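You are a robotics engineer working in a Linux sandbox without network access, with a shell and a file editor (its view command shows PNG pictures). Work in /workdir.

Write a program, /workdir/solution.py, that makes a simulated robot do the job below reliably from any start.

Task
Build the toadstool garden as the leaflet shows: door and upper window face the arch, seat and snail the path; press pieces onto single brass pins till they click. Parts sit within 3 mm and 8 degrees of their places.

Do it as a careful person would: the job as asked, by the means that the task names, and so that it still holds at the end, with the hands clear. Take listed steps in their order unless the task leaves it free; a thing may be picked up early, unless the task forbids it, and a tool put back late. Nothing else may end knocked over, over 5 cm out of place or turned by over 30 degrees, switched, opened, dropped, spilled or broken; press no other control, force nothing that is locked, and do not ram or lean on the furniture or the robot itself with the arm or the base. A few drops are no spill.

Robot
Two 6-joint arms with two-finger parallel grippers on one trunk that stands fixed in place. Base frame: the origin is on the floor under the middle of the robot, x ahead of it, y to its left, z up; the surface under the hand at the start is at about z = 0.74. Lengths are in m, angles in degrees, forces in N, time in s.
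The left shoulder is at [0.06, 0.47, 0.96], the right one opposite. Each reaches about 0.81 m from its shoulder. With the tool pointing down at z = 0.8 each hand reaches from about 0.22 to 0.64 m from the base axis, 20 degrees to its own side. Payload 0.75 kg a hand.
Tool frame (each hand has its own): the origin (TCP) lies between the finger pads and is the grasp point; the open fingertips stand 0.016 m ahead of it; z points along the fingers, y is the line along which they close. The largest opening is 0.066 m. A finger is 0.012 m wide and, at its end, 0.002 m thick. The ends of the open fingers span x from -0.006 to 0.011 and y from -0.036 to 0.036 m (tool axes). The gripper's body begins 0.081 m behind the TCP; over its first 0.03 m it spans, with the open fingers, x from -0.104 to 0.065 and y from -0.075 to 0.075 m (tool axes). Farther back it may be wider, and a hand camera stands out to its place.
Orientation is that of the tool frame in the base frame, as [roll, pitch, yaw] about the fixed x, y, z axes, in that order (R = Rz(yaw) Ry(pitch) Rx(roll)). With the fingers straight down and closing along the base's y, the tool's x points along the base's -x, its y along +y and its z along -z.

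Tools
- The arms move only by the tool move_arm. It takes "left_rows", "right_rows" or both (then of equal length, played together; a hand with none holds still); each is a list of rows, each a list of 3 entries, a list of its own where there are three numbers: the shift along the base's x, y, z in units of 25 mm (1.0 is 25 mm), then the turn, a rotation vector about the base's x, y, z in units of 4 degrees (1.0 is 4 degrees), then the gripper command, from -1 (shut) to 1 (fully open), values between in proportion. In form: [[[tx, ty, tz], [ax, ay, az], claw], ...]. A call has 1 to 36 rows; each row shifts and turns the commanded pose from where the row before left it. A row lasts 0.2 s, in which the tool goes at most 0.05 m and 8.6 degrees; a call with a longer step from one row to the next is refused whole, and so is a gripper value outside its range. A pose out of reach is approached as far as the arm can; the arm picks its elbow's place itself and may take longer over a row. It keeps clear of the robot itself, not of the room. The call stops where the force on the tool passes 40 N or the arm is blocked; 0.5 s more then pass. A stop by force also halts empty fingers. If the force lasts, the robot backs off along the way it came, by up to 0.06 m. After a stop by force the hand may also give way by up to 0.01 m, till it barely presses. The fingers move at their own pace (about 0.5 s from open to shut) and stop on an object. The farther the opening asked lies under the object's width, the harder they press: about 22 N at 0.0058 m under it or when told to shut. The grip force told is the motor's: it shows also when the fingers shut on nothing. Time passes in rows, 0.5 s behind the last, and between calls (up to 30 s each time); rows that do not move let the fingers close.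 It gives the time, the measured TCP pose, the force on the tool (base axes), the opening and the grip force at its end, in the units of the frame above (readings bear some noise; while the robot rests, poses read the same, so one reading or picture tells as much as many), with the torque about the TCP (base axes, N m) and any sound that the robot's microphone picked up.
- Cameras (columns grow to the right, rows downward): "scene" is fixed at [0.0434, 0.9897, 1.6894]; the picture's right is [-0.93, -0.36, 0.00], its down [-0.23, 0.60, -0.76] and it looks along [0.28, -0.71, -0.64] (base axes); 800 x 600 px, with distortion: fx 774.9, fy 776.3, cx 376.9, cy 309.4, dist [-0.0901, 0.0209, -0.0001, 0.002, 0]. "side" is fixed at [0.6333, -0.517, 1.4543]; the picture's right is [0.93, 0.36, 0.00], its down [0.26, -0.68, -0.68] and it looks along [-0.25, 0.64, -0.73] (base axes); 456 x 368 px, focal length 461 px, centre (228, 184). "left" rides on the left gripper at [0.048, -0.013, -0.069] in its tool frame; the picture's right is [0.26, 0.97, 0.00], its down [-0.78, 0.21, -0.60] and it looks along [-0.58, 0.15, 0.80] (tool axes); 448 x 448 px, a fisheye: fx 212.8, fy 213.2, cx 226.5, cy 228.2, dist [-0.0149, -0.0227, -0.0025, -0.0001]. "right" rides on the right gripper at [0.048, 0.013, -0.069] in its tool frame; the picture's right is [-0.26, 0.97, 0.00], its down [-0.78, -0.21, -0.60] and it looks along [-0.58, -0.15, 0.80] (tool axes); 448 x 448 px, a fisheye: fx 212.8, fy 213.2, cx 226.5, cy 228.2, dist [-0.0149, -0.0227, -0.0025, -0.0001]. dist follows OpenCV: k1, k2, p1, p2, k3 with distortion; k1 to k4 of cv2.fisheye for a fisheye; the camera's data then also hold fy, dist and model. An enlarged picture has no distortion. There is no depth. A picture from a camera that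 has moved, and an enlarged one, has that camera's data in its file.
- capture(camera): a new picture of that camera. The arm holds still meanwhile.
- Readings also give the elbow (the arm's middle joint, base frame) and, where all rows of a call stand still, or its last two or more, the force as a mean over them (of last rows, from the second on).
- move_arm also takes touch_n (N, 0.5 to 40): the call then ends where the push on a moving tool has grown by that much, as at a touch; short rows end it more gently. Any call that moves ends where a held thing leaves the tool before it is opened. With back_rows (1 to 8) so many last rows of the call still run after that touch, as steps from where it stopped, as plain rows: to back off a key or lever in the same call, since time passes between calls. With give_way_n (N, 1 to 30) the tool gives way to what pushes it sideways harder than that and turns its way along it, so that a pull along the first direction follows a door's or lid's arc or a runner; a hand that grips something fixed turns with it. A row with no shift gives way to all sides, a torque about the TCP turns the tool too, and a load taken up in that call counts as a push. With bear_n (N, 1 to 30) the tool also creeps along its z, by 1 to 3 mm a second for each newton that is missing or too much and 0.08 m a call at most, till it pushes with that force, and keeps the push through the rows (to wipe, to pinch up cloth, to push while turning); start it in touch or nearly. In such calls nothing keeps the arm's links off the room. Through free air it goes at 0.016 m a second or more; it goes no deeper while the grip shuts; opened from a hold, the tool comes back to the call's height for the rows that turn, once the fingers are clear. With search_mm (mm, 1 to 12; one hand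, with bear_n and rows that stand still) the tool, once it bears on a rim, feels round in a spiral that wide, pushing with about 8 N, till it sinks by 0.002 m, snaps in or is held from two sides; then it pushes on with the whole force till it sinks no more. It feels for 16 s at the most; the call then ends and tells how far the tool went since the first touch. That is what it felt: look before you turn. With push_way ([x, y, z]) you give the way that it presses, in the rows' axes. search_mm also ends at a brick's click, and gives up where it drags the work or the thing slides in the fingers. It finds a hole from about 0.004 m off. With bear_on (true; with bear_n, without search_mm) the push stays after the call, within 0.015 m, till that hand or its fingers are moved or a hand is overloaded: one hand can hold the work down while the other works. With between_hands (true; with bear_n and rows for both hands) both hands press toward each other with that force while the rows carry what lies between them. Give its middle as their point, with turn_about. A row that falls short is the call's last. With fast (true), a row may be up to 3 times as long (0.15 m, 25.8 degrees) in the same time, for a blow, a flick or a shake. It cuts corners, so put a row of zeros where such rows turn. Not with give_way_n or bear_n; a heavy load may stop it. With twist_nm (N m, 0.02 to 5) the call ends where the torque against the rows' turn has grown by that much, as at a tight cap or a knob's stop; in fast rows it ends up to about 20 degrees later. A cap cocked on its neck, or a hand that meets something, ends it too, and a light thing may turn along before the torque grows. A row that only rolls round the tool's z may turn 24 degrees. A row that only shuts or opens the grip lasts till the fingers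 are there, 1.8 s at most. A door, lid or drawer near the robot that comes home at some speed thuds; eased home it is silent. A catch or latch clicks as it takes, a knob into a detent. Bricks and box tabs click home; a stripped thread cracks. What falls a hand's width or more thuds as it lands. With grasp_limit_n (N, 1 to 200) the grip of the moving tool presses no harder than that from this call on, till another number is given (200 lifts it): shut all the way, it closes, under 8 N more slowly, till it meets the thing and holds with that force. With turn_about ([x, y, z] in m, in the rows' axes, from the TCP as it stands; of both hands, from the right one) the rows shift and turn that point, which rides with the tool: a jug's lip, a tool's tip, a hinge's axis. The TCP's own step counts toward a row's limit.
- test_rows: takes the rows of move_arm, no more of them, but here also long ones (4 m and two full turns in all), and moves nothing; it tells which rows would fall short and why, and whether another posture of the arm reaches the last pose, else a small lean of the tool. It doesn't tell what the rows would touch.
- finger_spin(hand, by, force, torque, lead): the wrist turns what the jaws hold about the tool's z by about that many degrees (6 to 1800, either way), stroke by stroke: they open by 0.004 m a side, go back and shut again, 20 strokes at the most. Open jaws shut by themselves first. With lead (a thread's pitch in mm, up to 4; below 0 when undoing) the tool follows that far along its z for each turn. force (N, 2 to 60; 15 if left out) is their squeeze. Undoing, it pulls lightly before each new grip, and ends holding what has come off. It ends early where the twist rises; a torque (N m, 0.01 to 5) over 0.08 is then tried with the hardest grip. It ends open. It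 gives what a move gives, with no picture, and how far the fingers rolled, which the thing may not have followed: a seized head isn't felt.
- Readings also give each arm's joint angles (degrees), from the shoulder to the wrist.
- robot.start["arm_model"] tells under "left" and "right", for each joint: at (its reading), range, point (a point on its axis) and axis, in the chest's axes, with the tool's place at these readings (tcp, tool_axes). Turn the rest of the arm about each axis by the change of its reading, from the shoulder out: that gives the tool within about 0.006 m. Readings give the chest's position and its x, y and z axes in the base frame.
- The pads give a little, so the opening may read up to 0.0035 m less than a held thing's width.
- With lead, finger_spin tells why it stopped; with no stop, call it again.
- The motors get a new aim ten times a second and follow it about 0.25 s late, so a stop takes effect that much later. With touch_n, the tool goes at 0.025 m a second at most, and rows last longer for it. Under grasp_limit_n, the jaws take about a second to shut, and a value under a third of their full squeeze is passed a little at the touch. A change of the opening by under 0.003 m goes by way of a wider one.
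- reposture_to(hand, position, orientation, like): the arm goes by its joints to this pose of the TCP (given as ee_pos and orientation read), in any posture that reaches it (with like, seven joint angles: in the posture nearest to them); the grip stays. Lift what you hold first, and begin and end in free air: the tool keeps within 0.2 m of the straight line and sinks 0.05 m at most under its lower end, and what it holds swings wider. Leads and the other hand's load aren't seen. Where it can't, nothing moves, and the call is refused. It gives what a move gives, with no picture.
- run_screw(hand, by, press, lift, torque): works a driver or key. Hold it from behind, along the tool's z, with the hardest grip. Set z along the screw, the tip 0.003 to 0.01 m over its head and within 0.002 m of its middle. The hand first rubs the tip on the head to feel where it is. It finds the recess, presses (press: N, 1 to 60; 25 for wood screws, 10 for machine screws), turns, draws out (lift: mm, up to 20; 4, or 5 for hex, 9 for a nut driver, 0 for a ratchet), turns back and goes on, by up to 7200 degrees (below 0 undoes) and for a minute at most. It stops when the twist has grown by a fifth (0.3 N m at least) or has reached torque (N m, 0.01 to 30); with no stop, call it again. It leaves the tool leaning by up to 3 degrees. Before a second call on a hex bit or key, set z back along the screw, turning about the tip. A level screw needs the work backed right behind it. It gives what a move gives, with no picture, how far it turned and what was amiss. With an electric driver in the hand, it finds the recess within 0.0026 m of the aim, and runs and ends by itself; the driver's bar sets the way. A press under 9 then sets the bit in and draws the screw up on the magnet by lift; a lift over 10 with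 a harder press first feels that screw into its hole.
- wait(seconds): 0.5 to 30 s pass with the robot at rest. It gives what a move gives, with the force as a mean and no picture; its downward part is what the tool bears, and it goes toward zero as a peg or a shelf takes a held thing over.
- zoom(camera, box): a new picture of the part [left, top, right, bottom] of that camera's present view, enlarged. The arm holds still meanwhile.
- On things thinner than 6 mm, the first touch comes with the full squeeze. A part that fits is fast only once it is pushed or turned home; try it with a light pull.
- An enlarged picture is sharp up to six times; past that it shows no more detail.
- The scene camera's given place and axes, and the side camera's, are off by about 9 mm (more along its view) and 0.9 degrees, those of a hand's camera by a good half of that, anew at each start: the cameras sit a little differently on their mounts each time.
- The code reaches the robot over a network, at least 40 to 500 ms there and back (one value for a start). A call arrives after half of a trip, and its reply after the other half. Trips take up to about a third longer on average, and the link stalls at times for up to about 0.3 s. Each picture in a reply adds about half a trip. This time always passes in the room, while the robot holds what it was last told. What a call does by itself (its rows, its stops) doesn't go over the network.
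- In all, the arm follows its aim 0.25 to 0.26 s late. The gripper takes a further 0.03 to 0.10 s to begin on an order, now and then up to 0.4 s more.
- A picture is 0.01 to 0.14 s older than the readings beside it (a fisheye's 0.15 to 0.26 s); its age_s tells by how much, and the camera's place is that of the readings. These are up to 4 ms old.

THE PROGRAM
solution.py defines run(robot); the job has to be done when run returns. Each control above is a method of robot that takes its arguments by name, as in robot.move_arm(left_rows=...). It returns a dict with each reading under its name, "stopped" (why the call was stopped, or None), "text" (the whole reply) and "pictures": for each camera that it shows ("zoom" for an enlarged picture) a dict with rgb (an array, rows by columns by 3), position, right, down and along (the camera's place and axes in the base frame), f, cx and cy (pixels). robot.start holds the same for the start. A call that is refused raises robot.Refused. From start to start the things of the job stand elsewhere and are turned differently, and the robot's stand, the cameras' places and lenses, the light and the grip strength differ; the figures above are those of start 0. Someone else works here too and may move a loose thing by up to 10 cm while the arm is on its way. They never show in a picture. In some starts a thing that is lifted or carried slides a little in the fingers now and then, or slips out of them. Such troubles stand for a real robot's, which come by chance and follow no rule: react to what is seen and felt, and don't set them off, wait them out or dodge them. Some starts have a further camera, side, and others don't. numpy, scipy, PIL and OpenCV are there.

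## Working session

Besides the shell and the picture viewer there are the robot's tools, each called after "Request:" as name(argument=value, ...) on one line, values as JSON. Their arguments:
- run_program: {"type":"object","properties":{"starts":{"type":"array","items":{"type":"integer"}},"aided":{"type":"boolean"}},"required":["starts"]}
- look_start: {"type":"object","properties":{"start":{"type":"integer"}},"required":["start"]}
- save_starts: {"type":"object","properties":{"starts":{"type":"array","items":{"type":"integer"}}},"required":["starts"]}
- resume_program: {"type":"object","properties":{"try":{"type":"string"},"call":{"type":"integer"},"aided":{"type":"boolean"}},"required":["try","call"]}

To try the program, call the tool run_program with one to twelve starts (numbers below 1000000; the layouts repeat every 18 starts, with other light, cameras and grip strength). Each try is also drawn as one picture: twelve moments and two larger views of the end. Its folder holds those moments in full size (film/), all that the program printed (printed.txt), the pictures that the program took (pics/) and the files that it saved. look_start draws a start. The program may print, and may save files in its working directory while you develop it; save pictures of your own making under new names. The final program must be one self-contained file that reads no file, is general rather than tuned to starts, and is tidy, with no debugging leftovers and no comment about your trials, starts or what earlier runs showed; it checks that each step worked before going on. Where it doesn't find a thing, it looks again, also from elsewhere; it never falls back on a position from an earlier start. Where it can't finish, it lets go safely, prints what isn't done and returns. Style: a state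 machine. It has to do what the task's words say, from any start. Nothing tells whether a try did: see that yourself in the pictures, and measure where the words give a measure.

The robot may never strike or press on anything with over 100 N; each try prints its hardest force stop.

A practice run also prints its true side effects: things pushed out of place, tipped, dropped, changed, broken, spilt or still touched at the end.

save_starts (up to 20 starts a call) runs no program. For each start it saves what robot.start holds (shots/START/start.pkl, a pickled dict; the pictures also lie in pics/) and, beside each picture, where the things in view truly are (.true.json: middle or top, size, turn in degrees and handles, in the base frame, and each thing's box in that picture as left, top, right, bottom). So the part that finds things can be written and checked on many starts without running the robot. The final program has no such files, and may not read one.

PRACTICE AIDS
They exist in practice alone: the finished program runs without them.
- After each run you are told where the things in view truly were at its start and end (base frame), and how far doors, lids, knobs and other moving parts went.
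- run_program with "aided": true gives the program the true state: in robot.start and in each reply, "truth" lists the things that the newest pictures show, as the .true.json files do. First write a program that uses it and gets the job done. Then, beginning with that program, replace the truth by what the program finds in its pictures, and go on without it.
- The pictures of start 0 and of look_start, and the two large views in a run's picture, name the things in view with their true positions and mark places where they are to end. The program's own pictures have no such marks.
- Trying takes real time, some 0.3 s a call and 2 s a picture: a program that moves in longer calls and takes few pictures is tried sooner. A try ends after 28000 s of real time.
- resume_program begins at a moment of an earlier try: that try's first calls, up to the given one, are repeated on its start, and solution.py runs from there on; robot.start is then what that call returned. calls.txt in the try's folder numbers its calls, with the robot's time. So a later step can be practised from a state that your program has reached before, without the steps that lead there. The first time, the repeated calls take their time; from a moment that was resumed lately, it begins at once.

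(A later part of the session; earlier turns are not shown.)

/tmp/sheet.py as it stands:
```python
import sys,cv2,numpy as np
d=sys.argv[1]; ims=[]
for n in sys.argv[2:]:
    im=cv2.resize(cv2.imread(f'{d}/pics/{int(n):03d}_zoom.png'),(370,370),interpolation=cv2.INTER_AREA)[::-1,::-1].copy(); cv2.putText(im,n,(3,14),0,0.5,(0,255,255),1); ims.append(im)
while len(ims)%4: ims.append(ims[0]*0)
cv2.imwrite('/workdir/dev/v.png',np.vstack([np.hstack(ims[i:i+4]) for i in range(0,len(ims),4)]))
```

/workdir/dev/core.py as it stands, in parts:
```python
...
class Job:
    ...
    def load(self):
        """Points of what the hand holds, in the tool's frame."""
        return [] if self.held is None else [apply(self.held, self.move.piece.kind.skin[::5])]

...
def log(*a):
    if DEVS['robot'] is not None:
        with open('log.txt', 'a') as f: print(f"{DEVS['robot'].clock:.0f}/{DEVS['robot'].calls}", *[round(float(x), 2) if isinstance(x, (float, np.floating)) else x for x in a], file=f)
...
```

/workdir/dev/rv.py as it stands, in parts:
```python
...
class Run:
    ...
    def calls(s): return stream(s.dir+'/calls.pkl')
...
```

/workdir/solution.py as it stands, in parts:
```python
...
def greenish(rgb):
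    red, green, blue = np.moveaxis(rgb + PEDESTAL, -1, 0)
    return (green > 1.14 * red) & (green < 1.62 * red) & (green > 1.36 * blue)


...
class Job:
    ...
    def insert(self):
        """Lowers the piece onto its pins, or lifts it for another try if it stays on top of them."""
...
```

```bash
cd /workdir && sed -n 420,700p solution.py
```

```text
    def rays(self, pixels):
        flat = (np.asarray(pixels, float) - self.centre) / self.focal
        return np.concatenate([flat, np.ones_like(flat[..., :1])], -1) @ self.place[:3, :3].T

    def onto_level(self, pixels, height):
        rays, eye = self.rays(pixels), self.place[:3, 3]
        return eye + rays * (height - eye[2]) / np.minimum(rays[..., 2:], -0.05)

    def holds(self, pixels, margin=3):
        return ((pixels > margin) & (pixels < self.size - 1 - margin)).all(-1)

    def colours_at(self, pixels):
        pixels = pixels.astype(np.float32)
        return cv2.remap(self.rgb, pixels[..., 0], pixels[..., 1], cv2.INTER_LINEAR,
                         borderMode=cv2.BORDER_REPLICATE)

    def index(self):
        return colour_index(self.rgb)

    def likeness(self, colour):
        return LIKENESS[colour][self.index]

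    def homography(self, plane, cell):
        """The map to pixels from square cells on a frame's x-y plane."""
        lens = np.array([[self.focal, 0, self.centre[0]], [0, self.focal, self.centre[1]], [0, 0, 1]])
        return lens @ (inv(self.place) @ plane)[:3, [0, 1, 3]] * (cell, cell, 1)

    def open_view(self):
        return ~self.cover(self.hand, self.place, 4)

    def shows(self, point, margin=3):
        pixel = self.project(point)
        return bool(self.holds(pixel, margin) and self.open_view[int(pixel[1]), int(pixel[0])])

    def cover(self, solids, place, margin):
        """Mask of the pixels that the solids cover."""
        mask = np.zeros(self.size[::-1], np.uint8)
        for solid in solids:
            pixels = np.clip(self.project(apply(place, solid.points)), -9999, 9999)
            cv2.fillConvexPoly(mask, cv2.convexHull(pixels.round().astype(np.int32)), 1)
        return cv2.dilate(mask, np.ones((2 * margin + 1,) * 2)) > 0

    def slopes(self, points, pivot):
        """Change of the points' pixels with a shift and a turn about the pivot."""
        axes = self.place[:3, :3]
        seen = (points - self.place[:3, 3]) @ axes
        shift = (axes.T[:2] - seen[:, :2, None] / seen[:, 2:, None] * axes[:, 2]) * self.focal / seen[:, 2:, None]
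        return np.concatenate([shift, np.cross((points - pivot)[:, None], shift)], -1)


@dataclass
class Outline:
    points: np.ndarray      # in the shape's frame
    pixels: np.ndarray
    normals: np.ndarray
    colours: np.ndarray


def trace(picture, shape, place, others=(), spacing=3.0):
    """The visible borders of a shape's colours; others are (shape, place) pairs that may hide them."""
    samples, frames = [], []
    for solid in shape:
        pixels = picture.project(apply(place, solid.points))
        frames.append((solid, place, pixels))
        corner = cv2.convexHull(pixels.astype(np.float32), returnPoints=False).ravel()
        after = np.roll(corner, -1)
        sides = pixels[after] - pixels[corner]
        lengths = norm(sides, axis=1) + 1e-9
        ends = np.cumsum(lengths)
        at = np.arange(0.5, ends[-1], max(spacing, ends[-1] / 400))
        k = np.searchsorted(ends, at)
        share = ((ends[k] - at) / lengths[k])[:, None]
        samples.append((solid.points[corner[k]] * share + solid.points[after[k]] * (1 - share),
                        sides[k][:, ::-1] * (1, -1) / lengths[k, None], np.full(len(k), solid.colour)))
    for solids, where in [*others, (picture.hand, picture.place)]:
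        frames += [(solid, where, picture.project(apply(where, solid.points))) for solid in solids]
    points, normals, colours = (np.concatenate(column) for column in zip(*samples))
    world = apply(place, points)
    pixels = picture.project(world)
    depth = apply(inv(picture.place), world)[:, 2]
    keep = picture.holds(pixels) & (depth > 0.02)
    beside = pixels + 1.5 * normals
    rays = picture.rays(beside)
    nearest, same = np.full(len(points), np.inf), np.zeros(len(points), bool)
    for solid, where, spread in frames:
        near = np.flatnonzero(keep & ((beside > spread.min(0)) & (beside < spread.max(0))).all(1))
        if len(near):
            entry = solid.entry(apply(inv(where), picture.place[:3, 3]), rays[near] @ where[:3, :3])
            first = near[entry < nearest[near]]
            same[first] = colours[first] == solid.colour
            nearest[near] = np.minimum(nearest[near], entry)
    keep &= ~same & (nearest > depth - 1.2 * MM)
    return Outline(points[keep], pixels[keep], normals[keep], colours[keep])


def find_edges(picture, outline, span):
    """Offsets along the normals to the likeliest edge of the right colour, and its worth from 0 to 1."""
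    steps = np.arange(-span - 2.5, span + 2.6, 0.5)
    strip = picture.colours_at(outline.pixels[:, None] + outline.normals[:, None] * steps[:, None])
    index = colour_index(strip)
    like = np.zeros(index.shape, np.float32)
    for colour in np.unique(outline.colours):
        rows = outline.colours == colour
        like[rows] = LIKENESS[colour][index[rows]]
    change = norm(strip[:, 6:-4] - strip[:, 4:-6], axis=2)
    before, after = norm(strip[:, 5:-5] - strip[:, 3:-7], axis=2), norm(strip[:, 7:-3] - strip[:, 5:-5], axis=2)
    inside, outside = np.maximum(like[:, :-10], like[:, 2:-8]), like[:, 10:]
    contrast = ((strip[:, 9:-1] - strip[:, 1:-9]) ** 2).sum(2)
    worth = ((change >= before) & (change >= after)) * contrast / (contrast + 250) * inside * (1 - 0.8 * outside)
    worth *= change / (change.max(1, keepdims=True) * 0.3 + change * 0.7 + 1e-6)
    best = np.argmax(worth * np.exp(-(steps[5:-5] / span) ** 2), 1)
    pick = np.arange(len(best)), best
    bend = before[pick] + after[pick] - 2 * change[pick] - 1e-6
    return steps[5:-5][best] + 0.5 * np.clip((before[pick] - after[pick]) / (2 * bend), -1, 1), worth[pick]


UPRIGHT = np.array([50 * MM, 50 * MM, 1.0 * MM, 0.01 * DEG, 0.01 * DEG, 60 * DEG])
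PROPPED = np.array([50 * MM, 50 * MM, 1.5 * MM, 2 * DEG, 2 * DEG, 60 * DEG])
FREE = np.array([50 * MM] * 3 + [30 * DEG] * 3)


@dataclass
class Fit:
    place: np.ndarray
    support: float = 0.0    # share of the outline that lies on fitting edges
    length: int = 0         # number of outline points in view


def fit_shape(pictures, shape, place, freedom, spans=(6, 4, 2, 2), others=()):
    """Moves the shape till its outline lies on the pictures' edges.

    freedom holds the standard deviations about the given pose, or a whole covariance matrix.
    """
    stiffness = np.linalg.inv(freedom) if freedom.ndim == 2 else np.diag(freedom ** -2.0)
    fit = Fit(place)
    for span in spans:
        found = []
        for picture in pictures:
            outline = trace(picture, shape, fit.place, others)
            if len(outline.points):
                slopes = picture.slopes(apply(fit.place, outline.points), fit.place[:3, 3])
                found.append((np.einsum("ni,nij->nj", outline.normals, slopes), *find_edges(picture, outline, span)))
        if not found:
            return Fit(fit.place)
        slopes, offsets, worth = (np.concatenate(column) for column in zip(*found))
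        step = np.zeros(6)
        for width in (span / 2, span / 3, span / 4, span / 4):
            weights = worth / (width ** 2 + (offsets - slopes @ step) ** 2) / 3
            certainty = slopes.T @ (slopes * weights[:, None])
            step = np.linalg.solve(certainty + stiffness,
                                   slopes.T @ (weights * offsets) + stiffness @ gap(fit.place, place))
        support = np.mean((np.abs(offsets - slopes @ step) < 1.2) * np.minimum(worth / 0.25, 1))
        fit = Fit(nudged(fit.place, step), support, len(worth))
    return fit


# ---------------------------------------------------------------- the lawn as a ruler

def green_patches(picture, height):
    """Rough poses of the base: the green patches of about its size, the largest first."""
    green = cv2.morphologyEx(greenish(picture.rgb).astype(np.uint8), cv2.MORPH_OPEN, np.ones((3, 3)))
    borders = cv2.findContours(green, cv2.RETR_EXTERNAL, cv2.CHAIN_APPROX_SIMPLE)[0]
    for border in sorted(borders, key=cv2.contourArea, reverse=True)[:3]:
        flat = picture.onto_level(border[:, 0], height)[:, :2]
        middle, sides, angle = cv2.minAreaRect(flat.astype(np.float32))
        if 0.06 < min(sides) and 0.12 < max(sides) < 0.4:
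            yield upright(*middle, height, (angle if sides[0] > sides[1] else angle + 90) * DEG)


class Lawn:
    """A map of the grass, made from one picture of the whole base."""

    CELL = 0.35 * MM

    def __init__(self, picture, base):
        self.texture, self.mask = self.flatten(picture, base)[:2]
        self.keypoints = self.describe(self.texture, self.mask)

    def spots(self, cells, border=0.0):
        flat = np.asarray(cells, float) * self.CELL - LAWN_SIZE / 2 - border
        return np.c_[flat, np.zeros(len(flat))]

    def flatten(self, picture, base, border=0.0):
        """The grain of the grass seen from straight above, and where there is grass."""
        size = ((LAWN_SIZE + 2 * border) / self.CELL).astype(int)
        warp = picture.homography(base @ pose(self.spots([(0, 0)], border)[0]), self.CELL)
        flat = cv2.warpPerspective(picture.rgb, warp, tuple(size), flags=cv2.WARP_INVERSE_MAP | cv2.INTER_CUBIC)
        mask = cv2.morphologyEx(greenish(flat).astype(np.uint8), cv2.MORPH_CLOSE, np.ones((3, 3)))
        mask = cv2.erode(mask, np.ones((5, 5))).astype(np.float32)
        grain = cv2.GaussianBlur(np.log(np.maximum(flat[..., 0] + flat[..., 1], 0) + 8), (0, 0), 1.0)
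        shade = cv2.GaussianBlur(grain * mask, (0, 0), 7) / (cv2.GaussianBlur(mask, (0, 0), 7) + 1e-3)
        return (grain - shade) * mask, mask, warp

    @staticmethod
    def describe(texture, mask):
        grey = np.clip(128 + 600 * texture, 0, 255).astype(np.uint8)
        sift = cv2.SIFT_create(2500, contrastThreshold=0.02)
        keypoints, descriptors = sift.detectAndCompute(grey, mask.astype(np.uint8))
        return np.float32([keypoint.pt for keypoint in keypoints]), descriptors

    def match_keypoints(self, picture, base):
        texture, mask, warp = self.flatten(picture, base, 0.06)
        cells, descriptors = self.describe(texture, mask)
        if len(cells) < 12:
            return None
        pairs = np.array([(best.queryIdx, best.trainIdx)
                          for best, second in cv2.BFMatcher().knnMatch(descriptors, self.keypoints[1], 2)
                          if best.distance < 0.8 * second.distance])
        if len(pairs) < 12:
            return None
        here, there = cells[pairs[:, 0]], self.keypoints[0][pairs[:, 1]]
        agree = cv2.findHomography(here, there, cv2.RANSAC, 3)[1].ravel() > 0
        if agree.sum() < 12:
            return None
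        return self.spots(there[agree]), cv2.perspectiveTransform(here[None, agree], warp)[0]

    def match_patches(self, picture, base, span):
        texture, mask, warp = self.flatten(picture, base)
        half, edge = 12, 12 + span
        usable = np.minimum(cv2.blur(mask, (2 * half,) * 2), cv2.blur(self.mask, (2 * half,) * 2)) > 0.9
        here, there = [], []
        for y, x in np.argwhere(usable[edge:-edge:20, edge:-edge:20]) * 20 + edge:
            scores = cv2.matchTemplate(self.texture[y - edge:y + edge + 1, x - edge:x + edge + 1],
                                       texture[y - half:y + half + 1, x - half:x + half + 1], cv2.TM_CCOEFF_NORMED)
            _, peak, _, (i, j) = cv2.minMaxLoc(scores)
            if peak > 0.6 and 0 < i < 2 * span and 0 < j < 2 * span:
                low, high = scores[[j, j - 1], [i - 1, i]], scores[[j, j + 1], [i + 1, i]]
                here.append((x, y))
                there.append((x + i - span, y + j - span) + (low - high) / (2 * (low + high - 2 * peak) - 1e-9))
        if len(here) < 12:
            return None
        return self.spots(there), cv2.perspectiveTransform(np.float64([here]), warp)[0]

    @staticmethod
    def solve(picture, base, matches, freedom):
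        """The base's pose that puts the matched spots on their pixels, and how many agree with it."""
        spots, pixels = matches
        pivot = pose(spots.mean(0))
        place = prior = base @ pivot
        for width in (30, 10, 3, 1, 0.5, 0.3, 0.3):
            world = apply(place, spots - pivot[:3, 3])
            misses = pixels - picture.project(world)
            weights = np.repeat(1 / (width ** 2 + (misses ** 2).sum(1)), 2)
            slopes = picture.slopes(world, place[:3, 3]).reshape(-1, 6)
            stiffness = slopes.T @ (slopes * weights[:, None]) + np.diag(freedom ** -2.0)
            pull = slopes.T @ (weights * misses.ravel()) + gap(place, prior) / freedom ** 2
            place = nudged(place, np.linalg.solve(stiffness, pull))
        return place @ inv(pivot), np.sum(norm(misses, axis=1) < 1)

    def locate(self, picture, base, freedom=FREE):
        """Pose of the base as this picture shows it, or None."""
        for rough in (False, True):
            if rough:
                matches = self.match_keypoints(picture, base)
                if matches is None:
                    return None
                base = self.solve(picture, base, matches, FREE)[0]
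            place = base
            for span in (10, 4):
                matches = self.match_patches(picture, place, span)
                if matches is None:
                    break
                place, agreeing = self.solve(picture, place, matches, freedom)
                if agreeing < max(10, 0.6 * len(matches[0])):
                    break
            else:
                return place
        return None


# ---------------------------------------------------------------- the arms

JOINT_LOW = np.array([-120, -60, 2, -100, 8, -168]) * DEG
JOINT_HIGH = np.array([120, 69.3, 150, 100, 122, 168]) * DEG
PARKED = np.array([5, -5, 95, 0, 85, 0]) * DEG
EASY_REACH, LONGEST_REACH = 0.588, 0.6      # from the shoulder to the wrist
JOINT_PLAY = np.array([0.26, 0.7, 0.46, 0.13, 0.13, 0.2]) * DEG     # friction lets a command lead its joint by this
JOINT_STIFFNESS = np.array([60, 255, 230, 40, 40, 10])             # N m per radian
```

```bash
cd /workdir && python /tmp/sheet.py runs/036_start144 5 9 13 15 19 23; head -30 runs/036_start144/calls.txt | cut -c1-160; sed -n '/    def snap/,/^    def /p' solution.py
```

```text
1 1.7 s reposture_to
2 3.1 s reposture_to
3 6.9 s move_arm
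4 7.0 s zoom
5 10.8 s move_arm
6 14.2 s move_arm
7 14.3 s zoom
8 17.9 s move_arm
9 22.0 s move_arm
10 22.1 s zoom
11 24.7 s move_arm
12 24.8 s zoom
13 28.1 s move_arm
14 32.5 s move_arm
15 32.6 s zoom
16 37.1 s move_arm
17 40.9 s move_arm
18 41.0 s zoom
19 44.8 s move_arm
20 48.7 s move_arm
21 48.7 s zoom
22 52.8 s move_arm
23 56.6 s move_arm
24 56.7 s zoom
25 58.4 s reposture_to
26 59.2 s reposture_to
27 63.0 s move_arm
28 63.1 s zoom
29 67.0 s move_arm
30 70.4 s move_arm
    def snap(self, point, half_angle):
        """An enlarged picture about the direction of a point."""
        camera = self.tool @ self.mount
        x, y, z = apply(inv(camera), point)
        off = math.hypot(x, y) + 1e-9
        middle = np.array([x, y]) / off * min(math.atan2(off, z), 62 * DEG - 1.2 * half_angle) * self.lens["f"]
        middle += self.lens["cx"], self.lens["cy"]
        half = half_angle * self.lens["f"]
        reply = self.robot.zoom(camera=self.side, box=np.r_[middle - half, middle + half].round().astype(int).tolist())
        hand = [Solid("black", apply(inv(self.mount), points * MM) / MM) for points in finger_points(self.opening)]
        return Picture(reply["pictures"]["zoom"], camera, self.gain, hand)

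    def viewpoint(self, point, distance, heading, slant, dip=14 * DEG):
```

View /workdir/dev/v.png

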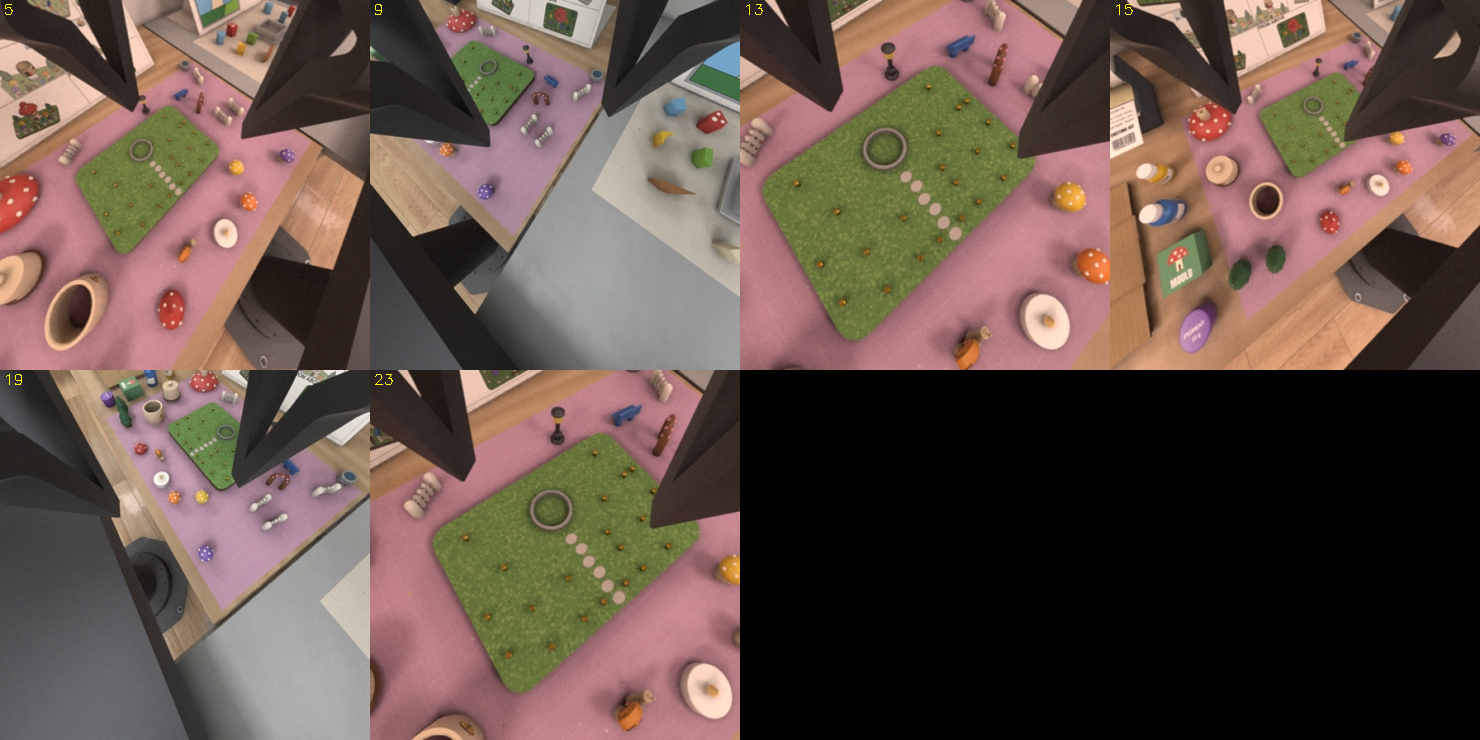

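```bash
cd /workdir && cat > /tmp/cast.py <<'EOF'
import sys; sys.path.insert(0,'/workdir')
from solution import *
import glob
im=cv2.imread('/workdir/runs/036_start144/pics/013_zoom.png')[...,::-1][::-1,::-1].astype(np.float32)
s=448/370; patch=im[int(170*s):int(250*s),int(60*s):int(130*s)].reshape(-1,3)
m=np.median(patch,0); print('144 left grass',m,'g/r %.3f g/b %.3f'%((m[1]+12)/(m[0]+12),(m[1]+12)/(m[2]+12)),'greenish share',greenish(cv2.GaussianBlur(im,(0,0),.6)).mean())
# the spread over all starts seen: hand pictures at the start
rows=[]; seen=set()
for d in sorted(glob.glob('/workdir/runs/*_start*'))+sorted(glob.glob('/workdir/shots/*')):
    st=d.split('start')[-1].split('/')[-1]
    if st in seen: continue
    for side in('left','right'):
        f=glob.glob(d+f'/pics/000_{side}.png')
        if not f: continue
        seen.add(st)
        x=cv2.GaussianBlur(cv2.imread(f[0])[...,::-1].astype(np.float32),(0,0),1.0)+12
        g=(x[...,1]>1.0*x[...,0])&(x[...,1]>1.3*x[...,2])&(x[...,1]<1.9*x[...,0])
        g=cv2.morphologyEx(g.astype(np.uint8),cv2.MORPH_OPEN,np.ones((5,5)))
        n,l,stt,_=cv2.connectedComponentsWithStats(g)
        if n<2: continue
        k=1+np.argmax(stt[1:,4])
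        if stt[k,4]<1500: continue
        m=np.median(x[l==k],0); rows.append((st,side,m[1]/m[0],m[1]/m[2],m[1]-12))
a=np.array([r[2:] for r in rows]); print(len(a)); print(np.percentile(a,[0,1,5,25,50,75,95,99,100],axis=0).round(3)); print(np.log(a).std(0))
for r in sorted(rows,key=lambda r:r[2])[:6]+sorted(rows,key=lambda r:r[2])[-4:]+sorted(rows,key=lambda r:r[3])[:6]+sorted(rows,key=lambda r:r[3])[-3:]: print(r[:2],np.round(r[2:],2))
EOF
python /tmp/cast.py; grep -n "greenish\|\.gain" src/*.py
```

```text
144 left grass [106. 118.  60.] g/r 1.102 g/b 1.806 greenish share 0.0038962850765306123
307
[[  1.098   1.524  41.235]
 [  1.187   1.578  88.36 ]
 [  1.226   1.604  95.752]
 [  1.267   1.651 105.834]
 [  1.29    1.684 115.79 ]
 [  1.314   1.718 124.88 ]
 [  1.36    1.782 140.697]
 [  1.39    1.808 153.203]
 [  1.429   1.818 161.951]]
[0.03274467 0.03073695 0.13289215]
('144', 'left') [  1.1    1.79 118.14]
('58', 'right') [  1.14   1.73 114.49]
('43', 'right') [  1.18   1.78 129.7 ]
('48', 'left') [ 1.19  1.77 99.44]
('1010', 'left') [ 1.19  1.81 97.41]
('115', 'right') [  1.2    1.75 134.14]
('138', 'left') [  1.39   1.59 106.75]
('111', 'right') [  1.41   1.61 104.86]
('61', 'right') [  1.42   1.61 116.52]
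('42', 'left') [  1.43   1.6  127.16]
('102', 'left') [  1.31   1.52 126.77]
('20', 'right') [  1.32   1.54 111.15]
('106', 'right') [  1.33   1.56 101.58]
('106', 'left') [  1.29   1.58 114.79]
('67', 'right') [  1.33   1.58 127.47]
('16', 'right') [  1.32   1.59 110.57]
('119', 'left') [  1.23   1.81 113.71]
('1010', 'right') [  1.22   1.81 111.81]
('107', 'left') [ 1.23  1.82 97.72]
src/e_vision.py:40:def greenish(rgb):
src/f_lawn.py:5:    green = cv2.morphologyEx(greenish(picture.rgb).astype(np.uint8), cv2.MORPH_OPEN, np.ones((3, 3)))
src/f_lawn.py:32:        mask = cv2.morphologyEx(greenish(flat).astype(np.uint8), cv2.MORPH_CLOSE, np.ones((3, 3)))
src/g_arm.py:49:        self.gain = np.ones(3)
src/g_arm.py:313:        return Picture(reply["pictures"]["zoom"], camera, self.gain, hand)
src/k_job.py:113:        if picture is None or greenish(picture.rgb).mean() < 0.1:
src/k_job.py:115:        change = (GRASS + PEDESTAL) / (np.median(picture.rgb[greenish(picture.rgb)], 0) + PEDESTAL)
src/k_job.py:116:        self.arm.gain = self.arm.gain * change
src/k_job.py:149:        keep('cal', self.base, {arm.side: (arm.offsets, arm.mount, arm.gain, arm.root) for arm in self.arms})  # DEV
src/k_job.py:178:        for picture in sorted(pictures, key=lambda picture: -greenish(picture.rgb).mean())[:4]:
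```

```bash
cd /workdir; cat /tmp/find.py; for s in 138 142; do grep -n -i "stop\|force" runs/036_start$s/calls.txt | head; done; sed -n 722,1046p solution.py
```

```text
import sys,glob,json,numpy as np
d=sys.argv[1]
P=sorted(glob.glob(d+'/pics/*zoom.json'),key=lambda f:int(f.split('/')[-1].split('_')[0]))
T=[l.split()[1] for l in open(d+'/calls.txt') if 'zoom' in l]
print(' '.join(f"{f.split('/')[-1].split('_')[0]}@{float(t):.0f}:{json.load(open(f))['position'][0]:.2f},{json.load(open(f))['position'][1]:.2f}" for f,t in list(zip(P,T))[int(sys.argv[2]):int(sys.argv[3])]))
class Arm:
    """One arm with its camera. Poses are true poses; root, offsets and mount turn readings into them."""

    def __init__(self, robot, side):
        self.robot, self.side = robot, side
        self.sign = 1 if side == "left" else -1
        model = robot.start["arm_model"][side]
        points = np.array(model["point"])
        upper = points[3] - points[1]
        self.shoulder = points[1] + robot.start["chest position"]
        self.upper, self.fore = norm(upper), norm(points[5] - points[3])
        self.hand = norm(model["tcp"] - points[5])
        self.crook = math.atan2(norm(upper[:2]), upper[2]) - model["at"][1] * DEG
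        self.offsets, self.root = np.zeros(6), np.eye(4)
        self.take(robot.start)
        self.lens = robot.start["pictures"][side]
        axes = np.array([self.lens[name] for name in ("right", "down", "along")]).T
        self.mount = inv(self.read_pose) @ pose(self.lens["position"], Rotation.from_matrix(axes).as_matrix())
        self.told_mount = self.mount
        self.gain = np.ones(3)
        self.aim = self.read_pose
        self.lead = np.zeros(6)
        self.aim_lost = False
        self.claw = 1.0
        self.clicked = False

    # ---- kinematics

    def frames(self, joints):
        """The tool's pose, and each joint's axis and a point on it."""
        waist = rot((0, 0, joints[0]))
        slope = joints[1] + self.crook
        elbow = self.shoulder + waist @ (math.sin(slope), 0, math.cos(slope)) * self.upper
        fore = waist @ rot((0, joints[1] + joints[2] - math.pi / 2, 0)) @ rot((joints[3], 0, 0))
        wrist = elbow + fore[:, 0] * self.fore
        hand = fore @ rot((0, joints[4], 0)) @ rot((joints[5], 0, 0)) @ rot((0, math.pi / 2, 0))
        axes = np.array([(0, 0, 1), waist[:, 1], waist[:, 1], fore[:, 0], fore[:, 1], hand[:, 2]])
        points = np.array([self.shoulder, self.shoulder, elbow, wrist, wrist, wrist])
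        return pose(wrist + hand[:, 2] * self.hand, hand), axes, points

    def forward(self, joints):
        return self.root @ self.frames(joints)[0]

    def inverse(self, tool):
        return self.solve(inv(self.root) @ tool)

    def solve(self, tool):
        x, y, z = tool[:3, 3] - tool[:3, 2] * self.hand - self.shoulder
        out = math.hypot(x, y)
        cosine = min((out ** 2 + z ** 2 - self.upper ** 2 - self.fore ** 2) / (2 * self.upper * self.fore), 1)
        bend = math.acos(cosine)
        inner = math.atan2(self.fore * math.sin(bend), self.upper + self.fore * cosine)
        waist, shoulder, elbow = math.atan2(y, x), math.atan2(out, z) - inner - self.crook, bend + self.crook
        fore = rot((0, 0, waist)) @ rot((0, shoulder + elbow - math.pi / 2, 0))
        wrist = fore.T @ tool[:3, :3] @ rot((0, -math.pi / 2, 0))
        return np.array([waist, shoulder, elbow, math.atan2(wrist[1, 0], -wrist[2, 0]),
                         math.acos(np.clip(wrist[0, 0], -1, 1)), math.atan2(wrist[0, 1], wrist[0, 2])])

    def stretch(self, tool):
        return norm(tool[:3, 3] - tool[:3, 2] * self.hand - self.shoulder)

    def reaches(self, tool, limit=EASY_REACH):
        if self.stretch(tool) > limit:
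            return False
        joints = self.inverse(tool)
        return bool(((joints > JOINT_LOW) & (joints < JOINT_HIGH)).all())

    def bearing(self, point):
        return math.atan2(point[1] - self.shoulder[1], point[0] - self.shoulder[0])

    def take(self, reply):
        self.reply = reply
        turn = Rotation.from_euler("xyz", reply[self.side + "_orientation"], degrees=True).as_matrix()
        self.read_pose = pose(reply[self.side + "_ee_pos"], turn)
        self.opening = reply[self.side + "_opening"]
        told = np.delete(reply[self.side + "_joint angles"], 2) * DEG * np.where([1, 0, 0, 1, 0, 1], -self.sign, 1)
        self.read_joints = told + np.clip(self.solve(self.read_pose) - told, -0.05 * DEG, 0.05 * DEG)

    @property
    def joints(self):
        return self.read_joints + self.offsets

    @property
    def tool(self):
        return self.forward(self.joints)

    @property
    def parked(self):
        return self.forward(PARKED * (-self.sign, 1, 1, 1, 1, 1))

    # ---- motion

    def command_for(self, joints, lead):
        """The angles to command so that the joints stop at the given angles."""
        tool, axes, points = self.frames(joints)
        levers = -np.cross(axes, tool[:3, 3] - 0.12 * tool[:3, 2] - points)[:, 2]
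        return joints - self.offsets - DROOP_PER_METRE * levers + lead

    def play(self, commands):
        """Runs through commanded poses."""
        rows = []
        for command in commands:
            step = gap(self.aim, command).round(7)
            count = int(max(norm(step[:3]) / 0.048, norm(step[3:]) / (8.4 * DEG))) + 1
            step /= count
            rows += [[(step[:3] / 0.025).tolist(), (step[3:] / (4 * DEG)).tolist(), float(self.claw)]] * count
            self.aim = command
        for first in range(0, len(rows), 36):
            self.take(self.robot.move_arm(**{self.side + "_rows": rows[first:first + 36]}))
            for sound in re.findall(r"heard:.*", self.reply["text"]):
                self.clicked = "pop" not in sound and ("snap" in sound or self.clicked)
            if self.reply["stopped"]:
                self.forget_aim()
                if "left the tool" in self.reply["stopped"] and self.claw > claw_for(0):
                    return self.play(commands[-1:])
                raise Trouble("the arm was stopped: " + self.reply["stopped"])
            if "out of reach" in self.reply["text"]:
                self.guess_aim()
                self.aim_lost = True
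                raise Trouble("the arm is at the end of its reach")

    def forget_aim(self):
        """After a stop, the robot takes the measured pose for the commanded one."""
        self.aim, self.aim_lost = self.read_pose, True
        self.lead = np.clip(self.solve(self.aim) - self.command_for(self.joints, 0), -JOINT_PLAY, JOINT_PLAY)

    def guess_aim(self):
        """Takes the commanded pose to be the one that holds the arm where it is."""
        self.aim = self.frames(self.command_for(self.joints, self.lead))[0]

    def follow(self, path, trimmed=False):
        """Moves through joint angles, taking up each joint's play where it turns round.

        A trimmed move also makes up for what the joints miss their aim by now.
        """
        trim = (self.solve(self.aim) - self.command_for(self.joints, self.lead)) * trimmed
        commands, before = [], self.joints
        for joints in path + path[-1:]:
            self.lead = np.clip(self.lead + (joints - before) * JOINT_PLAY / (0.1 * DEG), -JOINT_PLAY, JOINT_PLAY)
            commands.append(self.frames(self.command_for(joints, self.lead) + trim)[0])
            before = joints
        self.play(commands)

    def slide(self, tool, stride=10 * MM):
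        """A short and straight move."""
        self.follow(self.line(self.tool, tool, stride), trimmed=True)

    def slopes(self, point):
        """How a point of the tool's frame shifts, and how the tool turns, with each joint."""
        tool, axes, pivots = self.frames(self.joints)
        return np.c_[np.cross(axes, apply(tool, point) - pivots), axes]

    def urge(self, command, touching):
        """Changes the commanded pose a little and notes how far each command then leads its joint."""
        if norm(gap(self.aim, command)[:3]) > LONGEST_URGE:
            raise Trouble("the hand does not follow")
        change, before = self.solve(command) - self.solve(self.aim), self.joints
        self.play([command])
        moved = self.joints - before
        self.lead = self.lead + change - moved
        if not touching:
            driven = (moved * change > 0) & (np.minimum(np.abs(moved), np.abs(change)) > 0.1 * DEG)
            self.lead += 0.7 * driven * (np.sign(moved) * JOINT_PLAY - self.lead)
            self.lead = np.clip(self.lead, -JOINT_PLAY, JOINT_PLAY)

    def miss(self, tool, point):
        return apply(tool, point) - apply(self.tool, point)

    def steer(self, tool, point, touching=False):
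        """Brings a point of the tool's frame to where it is in this pose, above all sideways.

        Rows that turn the tool scatter, so this is a pure shift, chosen with the joints' play in mind.
        """
        slopes = self.slopes(point)
        per_shift = np.linalg.inv(slopes)[:3]
        wanted = np.r_[self.miss(tool, point), gap(self.tool, tool)[3:]]
        leeway = np.array([0.22 * MM, 0.22 * MM, 0.6 * MM, 1.0 * DEG, 1.0 * DEG, 1.0 * DEG])
        best = wanted[:3]
        for spread in np.array([12, 4, 1.2, 0.3]) * MM:
            shifts = best + spread * TRIAL_SHIFTS
            leads = self.lead + shifts @ per_shift
            slack = np.clip(leads, -JOINT_PLAY, JOINT_PLAY)
            costs = ((((leads - slack) @ slopes - wanted) / leeway) ** 2).sum(1)
            costs += (((slack - self.lead) / (0.7 * DEG)) ** 2).sum(1)
            best = shifts[costs.argmin()]
        self.urge(pose(best) @ self.aim, touching)

    def descend(self, tool, point, tolerance):
        """Comes down to a pose in short steps, and hardly at all while the point is off to a side.

        It gives up where something bears the hand.
        """
        history = []
        for step in range(20):
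            miss = self.miss(tool, point)
            aside, height, allowed = norm(miss[:2]), -miss[2], tolerance * max(1, step / 6)
            if aside < allowed and height < MM:
                return True
            history = history[-4:] + [(height, self.aim[2, 3])]
            if height > 1.5 * MM and np.ptp(history, axis=0)[0] < 1.5 * MM and history[0][1] - history[-1][1] > 8 * MM:
                return False
            stride = 2 * MM if aside > allowed + height / 6 else min(height / 2 + MM, 10 * MM)
            self.steer(raised(tool, max(height - stride, 0)), point)
        return False

    def press(self, point, force, readiness=1.0):
        """Bears straight down at a point of the tool's frame, each joint about to move as a descent needs."""
        slopes = self.slopes(point)
        descent = -np.linalg.inv(slopes)[2]
        lead = -force * slopes[:, 2] / JOINT_STIFFNESS + readiness * JOINT_PLAY * np.tanh(descent / 0.5)
        self.urge(self.frames(self.solve(self.aim) + lead - self.lead)[0], touching=True)

    def ease(self):
        """Stops pressing, so that the hand stays where it is when the fingers open."""
        self.press(PAD, 0, readiness=0.5)

    def set_fingers(self, opening):
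        self.claw = claw_for(opening)
        self.play([self.aim])

    def within_reach(self, tool):
        """The pose, drawn towards the shoulder as far as it is out of reach."""
        wrist = tool[:3, 3] - tool[:3, 2] * self.hand - self.shoulder
        out = norm(wrist[:2])
        excess = max(0.0, out - math.sqrt((LONGEST_REACH + MM) ** 2 - wrist[2] ** 2))
        return pose(-wrist * (1, 1, 0) * excess / out) @ tool

    def line(self, start, end, stride):
        step = gap(start, end)
        count = int(max(norm(step[:3]), 0.25 * norm(step[3:])) / stride) + 1
        return [self.inverse(self.within_reach(nudged(start, step * k / count))) for k in range(1, count + 1)]

    def swing(self, start, end):
        count = int(np.max(np.abs(end - start) / (np.array([4, 4, 6, 8, 8, 8]) * DEG))) + 1
        return list(np.linspace(start, end, count + 1)[1:])

    def reposture(self, tool):
        """Goes to a pose in free air, and so makes the commanded pose known again."""
        self.lead = np.zeros(6)
        self.aim = self.frames(self.command_for(self.inverse(tool), self.lead))[0]
        self.take(self.robot.reposture_to(
            hand=self.side, position=self.aim[:3, 3].tolist(),
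            orientation=Rotation.from_matrix(self.aim[:3, :3]).as_euler("xyz", degrees=True).tolist()))

    def travel(self, goal, room, load=(), opening=None):
        """Goes straight up, across above everything on the way, and straight down; the fingers move up there."""
        points = np.vstack([hand_points(width)[::3] for width in {self.opening, opening or self.opening}] + list(load))
        start = self.tool
        level = min(start[2, 3], goal[2, 3])
        for _ in range(6):
            def lifted(tool):
                return self.within_reach(raised(tool, max(0.0, level - tool[2, 3])))
            ends = [self.inverse(lifted(tool)) for tool in (start, goal)]
            across = [lifted(self.forward(joints)) for joints in [ends[0]] + self.swing(*ends)]
            needs = [room.lift_needed(apply(tool, points)) + tool[2, 3] for tool in across]
            short = [need for need, tool in zip(needs, across) if need > tool[2, 3] + MM]
            if not short:
                break
            level = max(short)
        rise, path = self.line(start, across[0], 0.025), [self.inverse(tool) for tool in across + across[-1:]]
        if opening is not None and claw_for(opening) != self.claw:
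            self.follow(rise)
            self.claw, rise = claw_for(opening), []
        self.follow(rise + path + self.line(across[-1], goal, 0.02))
        if self.aim_lost:
            self.guess_aim()
            self.aim_lost = False

    # ---- camera

    def snap(self, point, half_angle):
        """An enlarged picture about the direction of a point."""
        camera = self.tool @ self.mount
        x, y, z = apply(inv(camera), point)
        off = math.hypot(x, y) + 1e-9
        middle = np.array([x, y]) / off * min(math.atan2(off, z), 62 * DEG - 1.2 * half_angle) * self.lens["f"]
        middle += self.lens["cx"], self.lens["cy"]
        half = half_angle * self.lens["f"]
        reply = self.robot.zoom(camera=self.side, box=np.r_[middle - half, middle + half].round().astype(int).tolist())
        hand = [Solid("black", apply(inv(self.mount), points * MM) / MM) for points in finger_points(self.opening)]
        return Picture(reply["pictures"]["zoom"], camera, self.gain, hand)

    def viewpoint(self, point, distance, heading, slant, dip=14 * DEG):
        """The tool pose that shows a point from this distance and direction, dip above the picture's middle."""
        camera = hand_axes(heading, slant + dip) @ rot((0, 0, math.pi / 2))
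        sight = hand_axes(heading, slant)[:, 2]
        return pose(point - distance * sight, camera) @ inv(self.mount)


def calibrate(sightings, base):
    """Fits the arms' errors to (arm, joint readings, camera pose on the base) triples.

    Returns the base's pose and how badly the sightings fit, where 1 is usual.
    """
    arms = list(dict.fromkeys(arm for arm, _, _ in sightings))
    per_arm = np.r_[np.array([1.5, 0.7, 0.7, 3, 2, 3]) * DEG, [4 * MM] * 3, [0.4 * DEG] * 3,
                    np.array([2.5, 2.5, 1.5]) * MM, np.array([0.4, 0.4, 0.01]) * DEG]
    spread = np.r_[50 * MM, 50 * MM, 1.5 * MM, 20 * DEG, np.tile(per_arm, len(arms))]
    noise = np.array([0.25 * MM] * 3 + [0.07 * DEG] * 3)

    def unpack(values):
        values = values * spread
        place = upright(*(base[:3, 3] + values[:3]), yaw_of(base) + values[3])
        return place, {arm: (own[:6], nudged(arm.told_mount, own[6:12]),
                             nudged(pose(arm.shoulder), own[12:]) @ pose(-arm.shoulder))
                       for arm, own in zip(arms, values[4:].reshape(-1, 18))}

    def misses(values):
        place, found = unpack(values)
        errors = []
        for arm, joints, camera in sightings:
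            offsets, mount, root = found[arm]
            errors.append(gap(root @ arm.frames(joints + offsets)[0] @ mount, place @ camera) / noise)
        return np.concatenate(errors + [values])

    values = least_squares(misses, np.zeros(len(spread)), max_nfev=6).x
    solution = least_squares(misses, values, loss="soft_l1", f_scale=2, max_nfev=6)
    place, found = unpack(solution.x)
    for arm in arms:
        arm.offsets, arm.mount, arm.root = found[arm]
    return place, np.sqrt(np.mean(solution.fun ** 2))


# ---------------------------------------------------------------- finding pieces
```

```bash
cd /workdir && cat > /tmp/surv.py <<'EOF'
import sys,glob,json,numpy as np
d=sys.argv[1]
P=sorted(glob.glob(d+'/pics/*zoom.json'),key=lambda f:int(f.split('/')[-1].split('_')[0]))
J=[json.load(open(f)) for f in P]; N=[int(f.split('/')[-1].split('_')[0]) for f in P]
L=[l.split() for l in open(d+'/calls.txt')]
H=[j['position'][2]>1.0 for j in J]
for i in range(30,len(J)-4):
    if all(H[i:i+5]) and not H[i-1]:
        print('survey at pic',N[i],'t',L[N[i]-2][1],'before:',[(N[k],L[N[k]-2][1]) for k in range(i-4,i)])
EOF
for s in 036_start138 036_start142 036_start145 034_start127 034_start122 034_start123; do echo $s; python /tmp/surv.py runs/$s; done
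```

```text
036_start138
survey at pic 261 t 413.9 before: [(253, '404.5'), (255, '409.4'), (257, '410.5'), (259, '412.2')]
survey at pic 335 t 530.8 before: [(327, '522.1'), (329, '523.9'), (331, '525.6'), (333, '528.0')]
survey at pic 978 t 1320.5 before: [(970, '1313.8'), (972, '1315.5'), (974, '1317.2'), (976, '1318.9')]
036_start142
survey at pic 432 t 615.0 before: [(424, '603.6'), (426, '605.3'), (428, '607.5'), (430, '612.2')]
survey at pic 814 t 1083.5 before: [(806, '1076.9'), (808, '1078.5'), (810, '1080.2'), (812, '1081.9')]
036_start145
survey at pic 340 t 465.4 before: [(332, '459.6'), (334, '460.6'), (336, '462.2'), (338, '463.7')]
survey at pic 399 t 561.9 before: [(390, '549.5'), (393, '551.8'), (395, '553.5'), (397, '555.9')]
survey at pic 440 t 624.2 before: [(419, '593.1'), (421, '596.3'), (423, '599.7'), (428, '605.1')]
survey at pic 453 t 645.7 before: [(444, '631.2'), (446, '632.8'), (448, '634.7'), (451, '642.6')]
survey at pic 512 t 734.6 before: [(504, '726.1'), (506, '729.0'), (508, '730.5'), (510, '732.0')]
034_start127
survey at pic 352 t 656.8 before: [(343, '637.6'), (345, '644.4'), (347, '649.9'), (350, '654.4')]
034_start122
survey at pic 650 t 1040.3 before: [(642, '1031.7'), (644, '1033.8'), (646, '1035.9'), (648, '1038.1')]
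survey at pic 814 t 1305.6 before: [(806, '1296.8'), (808, '1298.6'), (810, '1300.7'), (812, '1303.2')]
034_start123
survey at pic 692 t 897.1 before: [(683, '888.9'), (685, '890.9'), (688, '894.0'), (690, '895.6')]
```

```bash
cd /workdir && cat > /tmp/surv.py <<'EOF'
import sys,glob,json,numpy as np
d=sys.argv[1]
P=sorted(glob.glob(d+'/pics/*zoom.json'),key=lambda f:int(f.split('/')[-1].split('_')[0]))
J=[json.load(open(f)) for f in P]; N=[int(f.split('/')[-1].split('_')[0]) for f in P]
L=[l.split() for l in open(d+'/calls.txt')]
a,b=int(sys.argv[2]),int(sys.argv[3])
print(' '.join(f"{n}@{float(L[n-2][1]):.0f}({j['position'][0]:.2f},{j['position'][1]:.2f},{j['position'][2]:.2f})" for n,j in zip(N,J) if a<=n<=b))
EOF
python /tmp/surv.py runs/036_start138 150 335; echo; python /tmp/surv.py runs/036_start142 370 432; echo; python /tmp/surv.py runs/036_start145 300 560
```

```text
151@250(0.53,-0.23,0.87) 161@265(0.54,-0.16,0.90) 163@266(0.54,-0.15,0.87) 179@290(0.54,-0.16,0.86) 184@294(0.44,-0.13,0.90) 186@296(0.44,-0.13,0.87) 199@308(0.44,-0.13,0.86) 205@313(0.50,-0.15,0.91) 207@314(0.50,-0.14,0.89) 222@340(0.50,-0.15,0.89) 237@367(0.50,-0.14,0.87) 241@373(0.50,-0.14,0.90) 244@377(0.29,-0.45,1.06) 246@380(0.36,-0.24,1.05) 248@382(0.39,-0.07,1.05) 250@385(0.54,-0.13,0.95) 253@404(0.48,-0.28,1.06) 255@409(0.59,-0.19,0.96) 257@410(0.61,-0.33,0.99) 259@412(0.62,-0.51,0.99) 261@414(0.56,-0.41,1.05) 263@416(0.43,-0.46,1.06) 267@422(0.18,0.28,1.05) 269@424(0.19,0.14,1.05) 271@426(0.21,-0.02,1.05) 273@429(0.24,-0.07,0.95) 275@431(0.35,0.13,1.05) 278@434(0.36,-0.05,0.90) 280@436(0.44,0.07,0.99) 282@438(0.55,0.21,0.99) 284@443(0.49,0.23,1.05) 286@446(0.35,0.28,1.05) 291@456(0.47,-0.17,0.87) 300@468(0.42,-0.15,0.90) 302@471(0.41,-0.14,0.88) 309@487(0.44,-0.27,0.87) 320@505(0.17,-0.29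,1.05) 322@508(0.19,-0.14,1.05) 325@518(0.20,0.02,1.05) 327@522(0.24,0.07,0.97) 329@524(0.35,-0.14,1.05) 331@526(0.35,0.05,0.91) 333@528(0.43,-0.07,0.99) 335@531(0.55,-0.21,1.01)

371@522(0.31,-0.03,0.87) 380@537(0.41,-0.01,0.92) 382@540(0.41,-0.01,0.87) 395@560(0.41,-0.01,0.85) 398@567(0.41,-0.01,0.88) 401@571(0.29,-0.28,0.90) 416@594(0.27,-0.45,1.06) 418@598(0.34,-0.27,1.05) 420@600(0.38,-0.09,1.05) 422@602(0.52,-0.14,0.96) 424@604(0.46,-0.31,1.05) 426@605(0.61,-0.25,0.92) 428@608(0.59,-0.33,1.00) 430@612(0.60,-0.51,0.99) 432@615(0.53,-0.43,1.05)

301@406(0.40,-0.00,0.83) 304@411(0.40,-0.00,0.88) 307@414(0.56,-0.06,0.82) 323@441(0.28,-0.44,1.05) 325@443(0.34,-0.25,1.05) 328@449(0.38,-0.06,1.05) 330@454(0.52,-0.13,0.95) 332@460(0.47,-0.28,1.05) 334@461(0.58,-0.19,0.95) 336@462(0.60,-0.33,0.99) 338@464(0.61,-0.50,0.99) 340@465(0.55,-0.41,1.05) 342@468(0.41,-0.45,1.05) 347@480(0.18,0.28,1.03) 349@483(0.19,0.13,1.03) 351@486(0.21,-0.03,1.03) 353@490(0.25,-0.08,0.93) 355@492(0.36,0.13,1.03) 357@495(0.41,-0.01,0.93) 360@497(0.45,0.07,0.97) 362@501(0.55,0.21,0.97) 364@509(0.50,0.23,1.03) 366@512(0.36,0.27,1.03) 370@518(0.56,-0.06,0.82) 382@536(0.17,-0.28,1.05) 384@541(0.18,-0.14,1.05) 386@547(0.20,0.02,1.05) 388@548(0.25,0.08,0.96) 390@550(0.35,-0.13,1.05) 393@552(0.36,0.05,0.90) 395@554(0.44,-0.06,0.98) 397@556(0.55,-0.21,1.00) 399@562(0.49,-0.23,1.05) 401@565(0.35,-0.27,1.05) 404@571(0.27,0.44,1.03) 406@574(0.34,0.25,1.03) 409@577(0.37,0.06,1.03) 411@579(0.52,0.12,0.93) 413@582(0.46,0.28,1.03) 415@584(0.57,0.18,0.93) 417@587(0.59,0.32,0.97) 419@593(0.61,0.49,0.97) 421@596(0.55,0.41,1.03) 423@600(0.41,0.45,1.03) 428@605(0.56,-0.05,0.82) 440@624(0.19,-0.38,1.05) 442@629(0.24,-0.22,1.05) 444@631(0.27,-0.05,1.05) 446@633(0.37,-0.04,1.00) 448@635(0.38,-0.23,1.05) 451@643(0.47,-0.10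,0.98) 453@646(0.50,-0.20,1.02) 455@649(0.56,-0.35,1.02) 457@652(0.49,-0.33,1.05) 459@655(0.35,-0.37,1.05) 462@658(0.20,0.38,1.03) 464@661(0.24,0.21,1.03) 466@664(0.27,0.04,1.03) 468@666(0.38,0.03,0.98) 470@669(0.38,0.22,1.03) 473@677(0.48,0.09,0.96) 475@680(0.51,0.20,1.00) 477@683(0.57,0.35,1.00) 479@686(0.49,0.33,1.03) 481@689(0.35,0.37,1.03) 485@694(0.55,-0.05,0.82) 496@714(0.28,-0.44,1.05) 498@716(0.34,-0.25,1.05) 500@718(0.37,-0.06,1.05) 502@720(0.52,-0.13,0.95) 504@726(0.47,-0.28,1.05) 506@729(0.58,-0.19,0.95) 508@730(0.60,-0.32,0.98) 510@732(0.61,-0.50,0.99) 512@735(0.55,-0.41,1.04) 514@744(0.41,-0.45,1.05) 518@747(0.18,0.28,1.03) 520@748(0.19,0.13,1.03) 522@750(0.21,-0.03,1.02) 524@754(0.25,-0.08,0.93) 526@756(0.36,0.13,1.03) 528@758(0.41,-0.01,0.93) 530@759(0.45,0.07,0.96) 532@761(0.55,0.21,0.97) 534@762(0.50,0.23,1.02) 536@764(0.36,0.28,1.03) 541@768(0.56,-0.06,0.81) 550@777(0.28,-0.14,0.82)
```

```bash
cd /workdir && python /tmp/sheet.py runs/036_start138 205 207 222 237 241 291 300 302 309 320 322 329; sed -n '307,320p' runs/036_start138/calls.txt | tr '\n' ';'; echo; sed -n '399,416p' runs/036_start142/calls.txt | tr '\n' ';'; echo;  sed -n '305,323p' runs/036_start145/calls.txt | tr '\n' ';'
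```

```text
307 486.7 s move_arm;308 486.8 s zoom;309 489.8 s move_arm;310 489.9 s zoom;311 493.1 s move_arm;312 493.2 s zoom;313 496.4 s move_arm;314 496.5 s zoom;315 499.0 s move_arm;316 499.1 s zoom;317 501.9 s move_arm;318 502.1 s zoom;319 504.6 s move_arm;320 504.7 s zoom;
399 570.5 s move_arm;400 570.6 s zoom;401 573.2 s move_arm;402 573.3 s zoom;403 576.6 s move_arm;404 576.6 s zoom;405 579.8 s move_arm;406 579.9 s zoom;407 582.2 s move_arm;408 582.3 s zoom;409 585.0 s move_arm;410 585.1 s zoom;411 587.4 s move_arm;412 587.5 s zoom;413 590.8 s move_arm;414 590.9 s zoom;415 594.0 s move_arm;416 598.2 s move_arm;
305 414.3 s move_arm;306 414.4 s zoom;307 417.8 s move_arm;308 418.8 s move_arm;309 422.5 s move_arm;310 422.6 s zoom;311 425.6 s move_arm;312 425.7 s zoom;313 429.3 s move_arm;314 429.4 s zoom;315 431.8 s move_arm;316 431.8 s zoom;317 435.0 s move_arm;318 435.1 s zoom;319 438.3 s move_arm;320 438.4 s zoom;321 440.6 s move_arm;322 440.6 s zoom;323 443.3 s move_arm;
```

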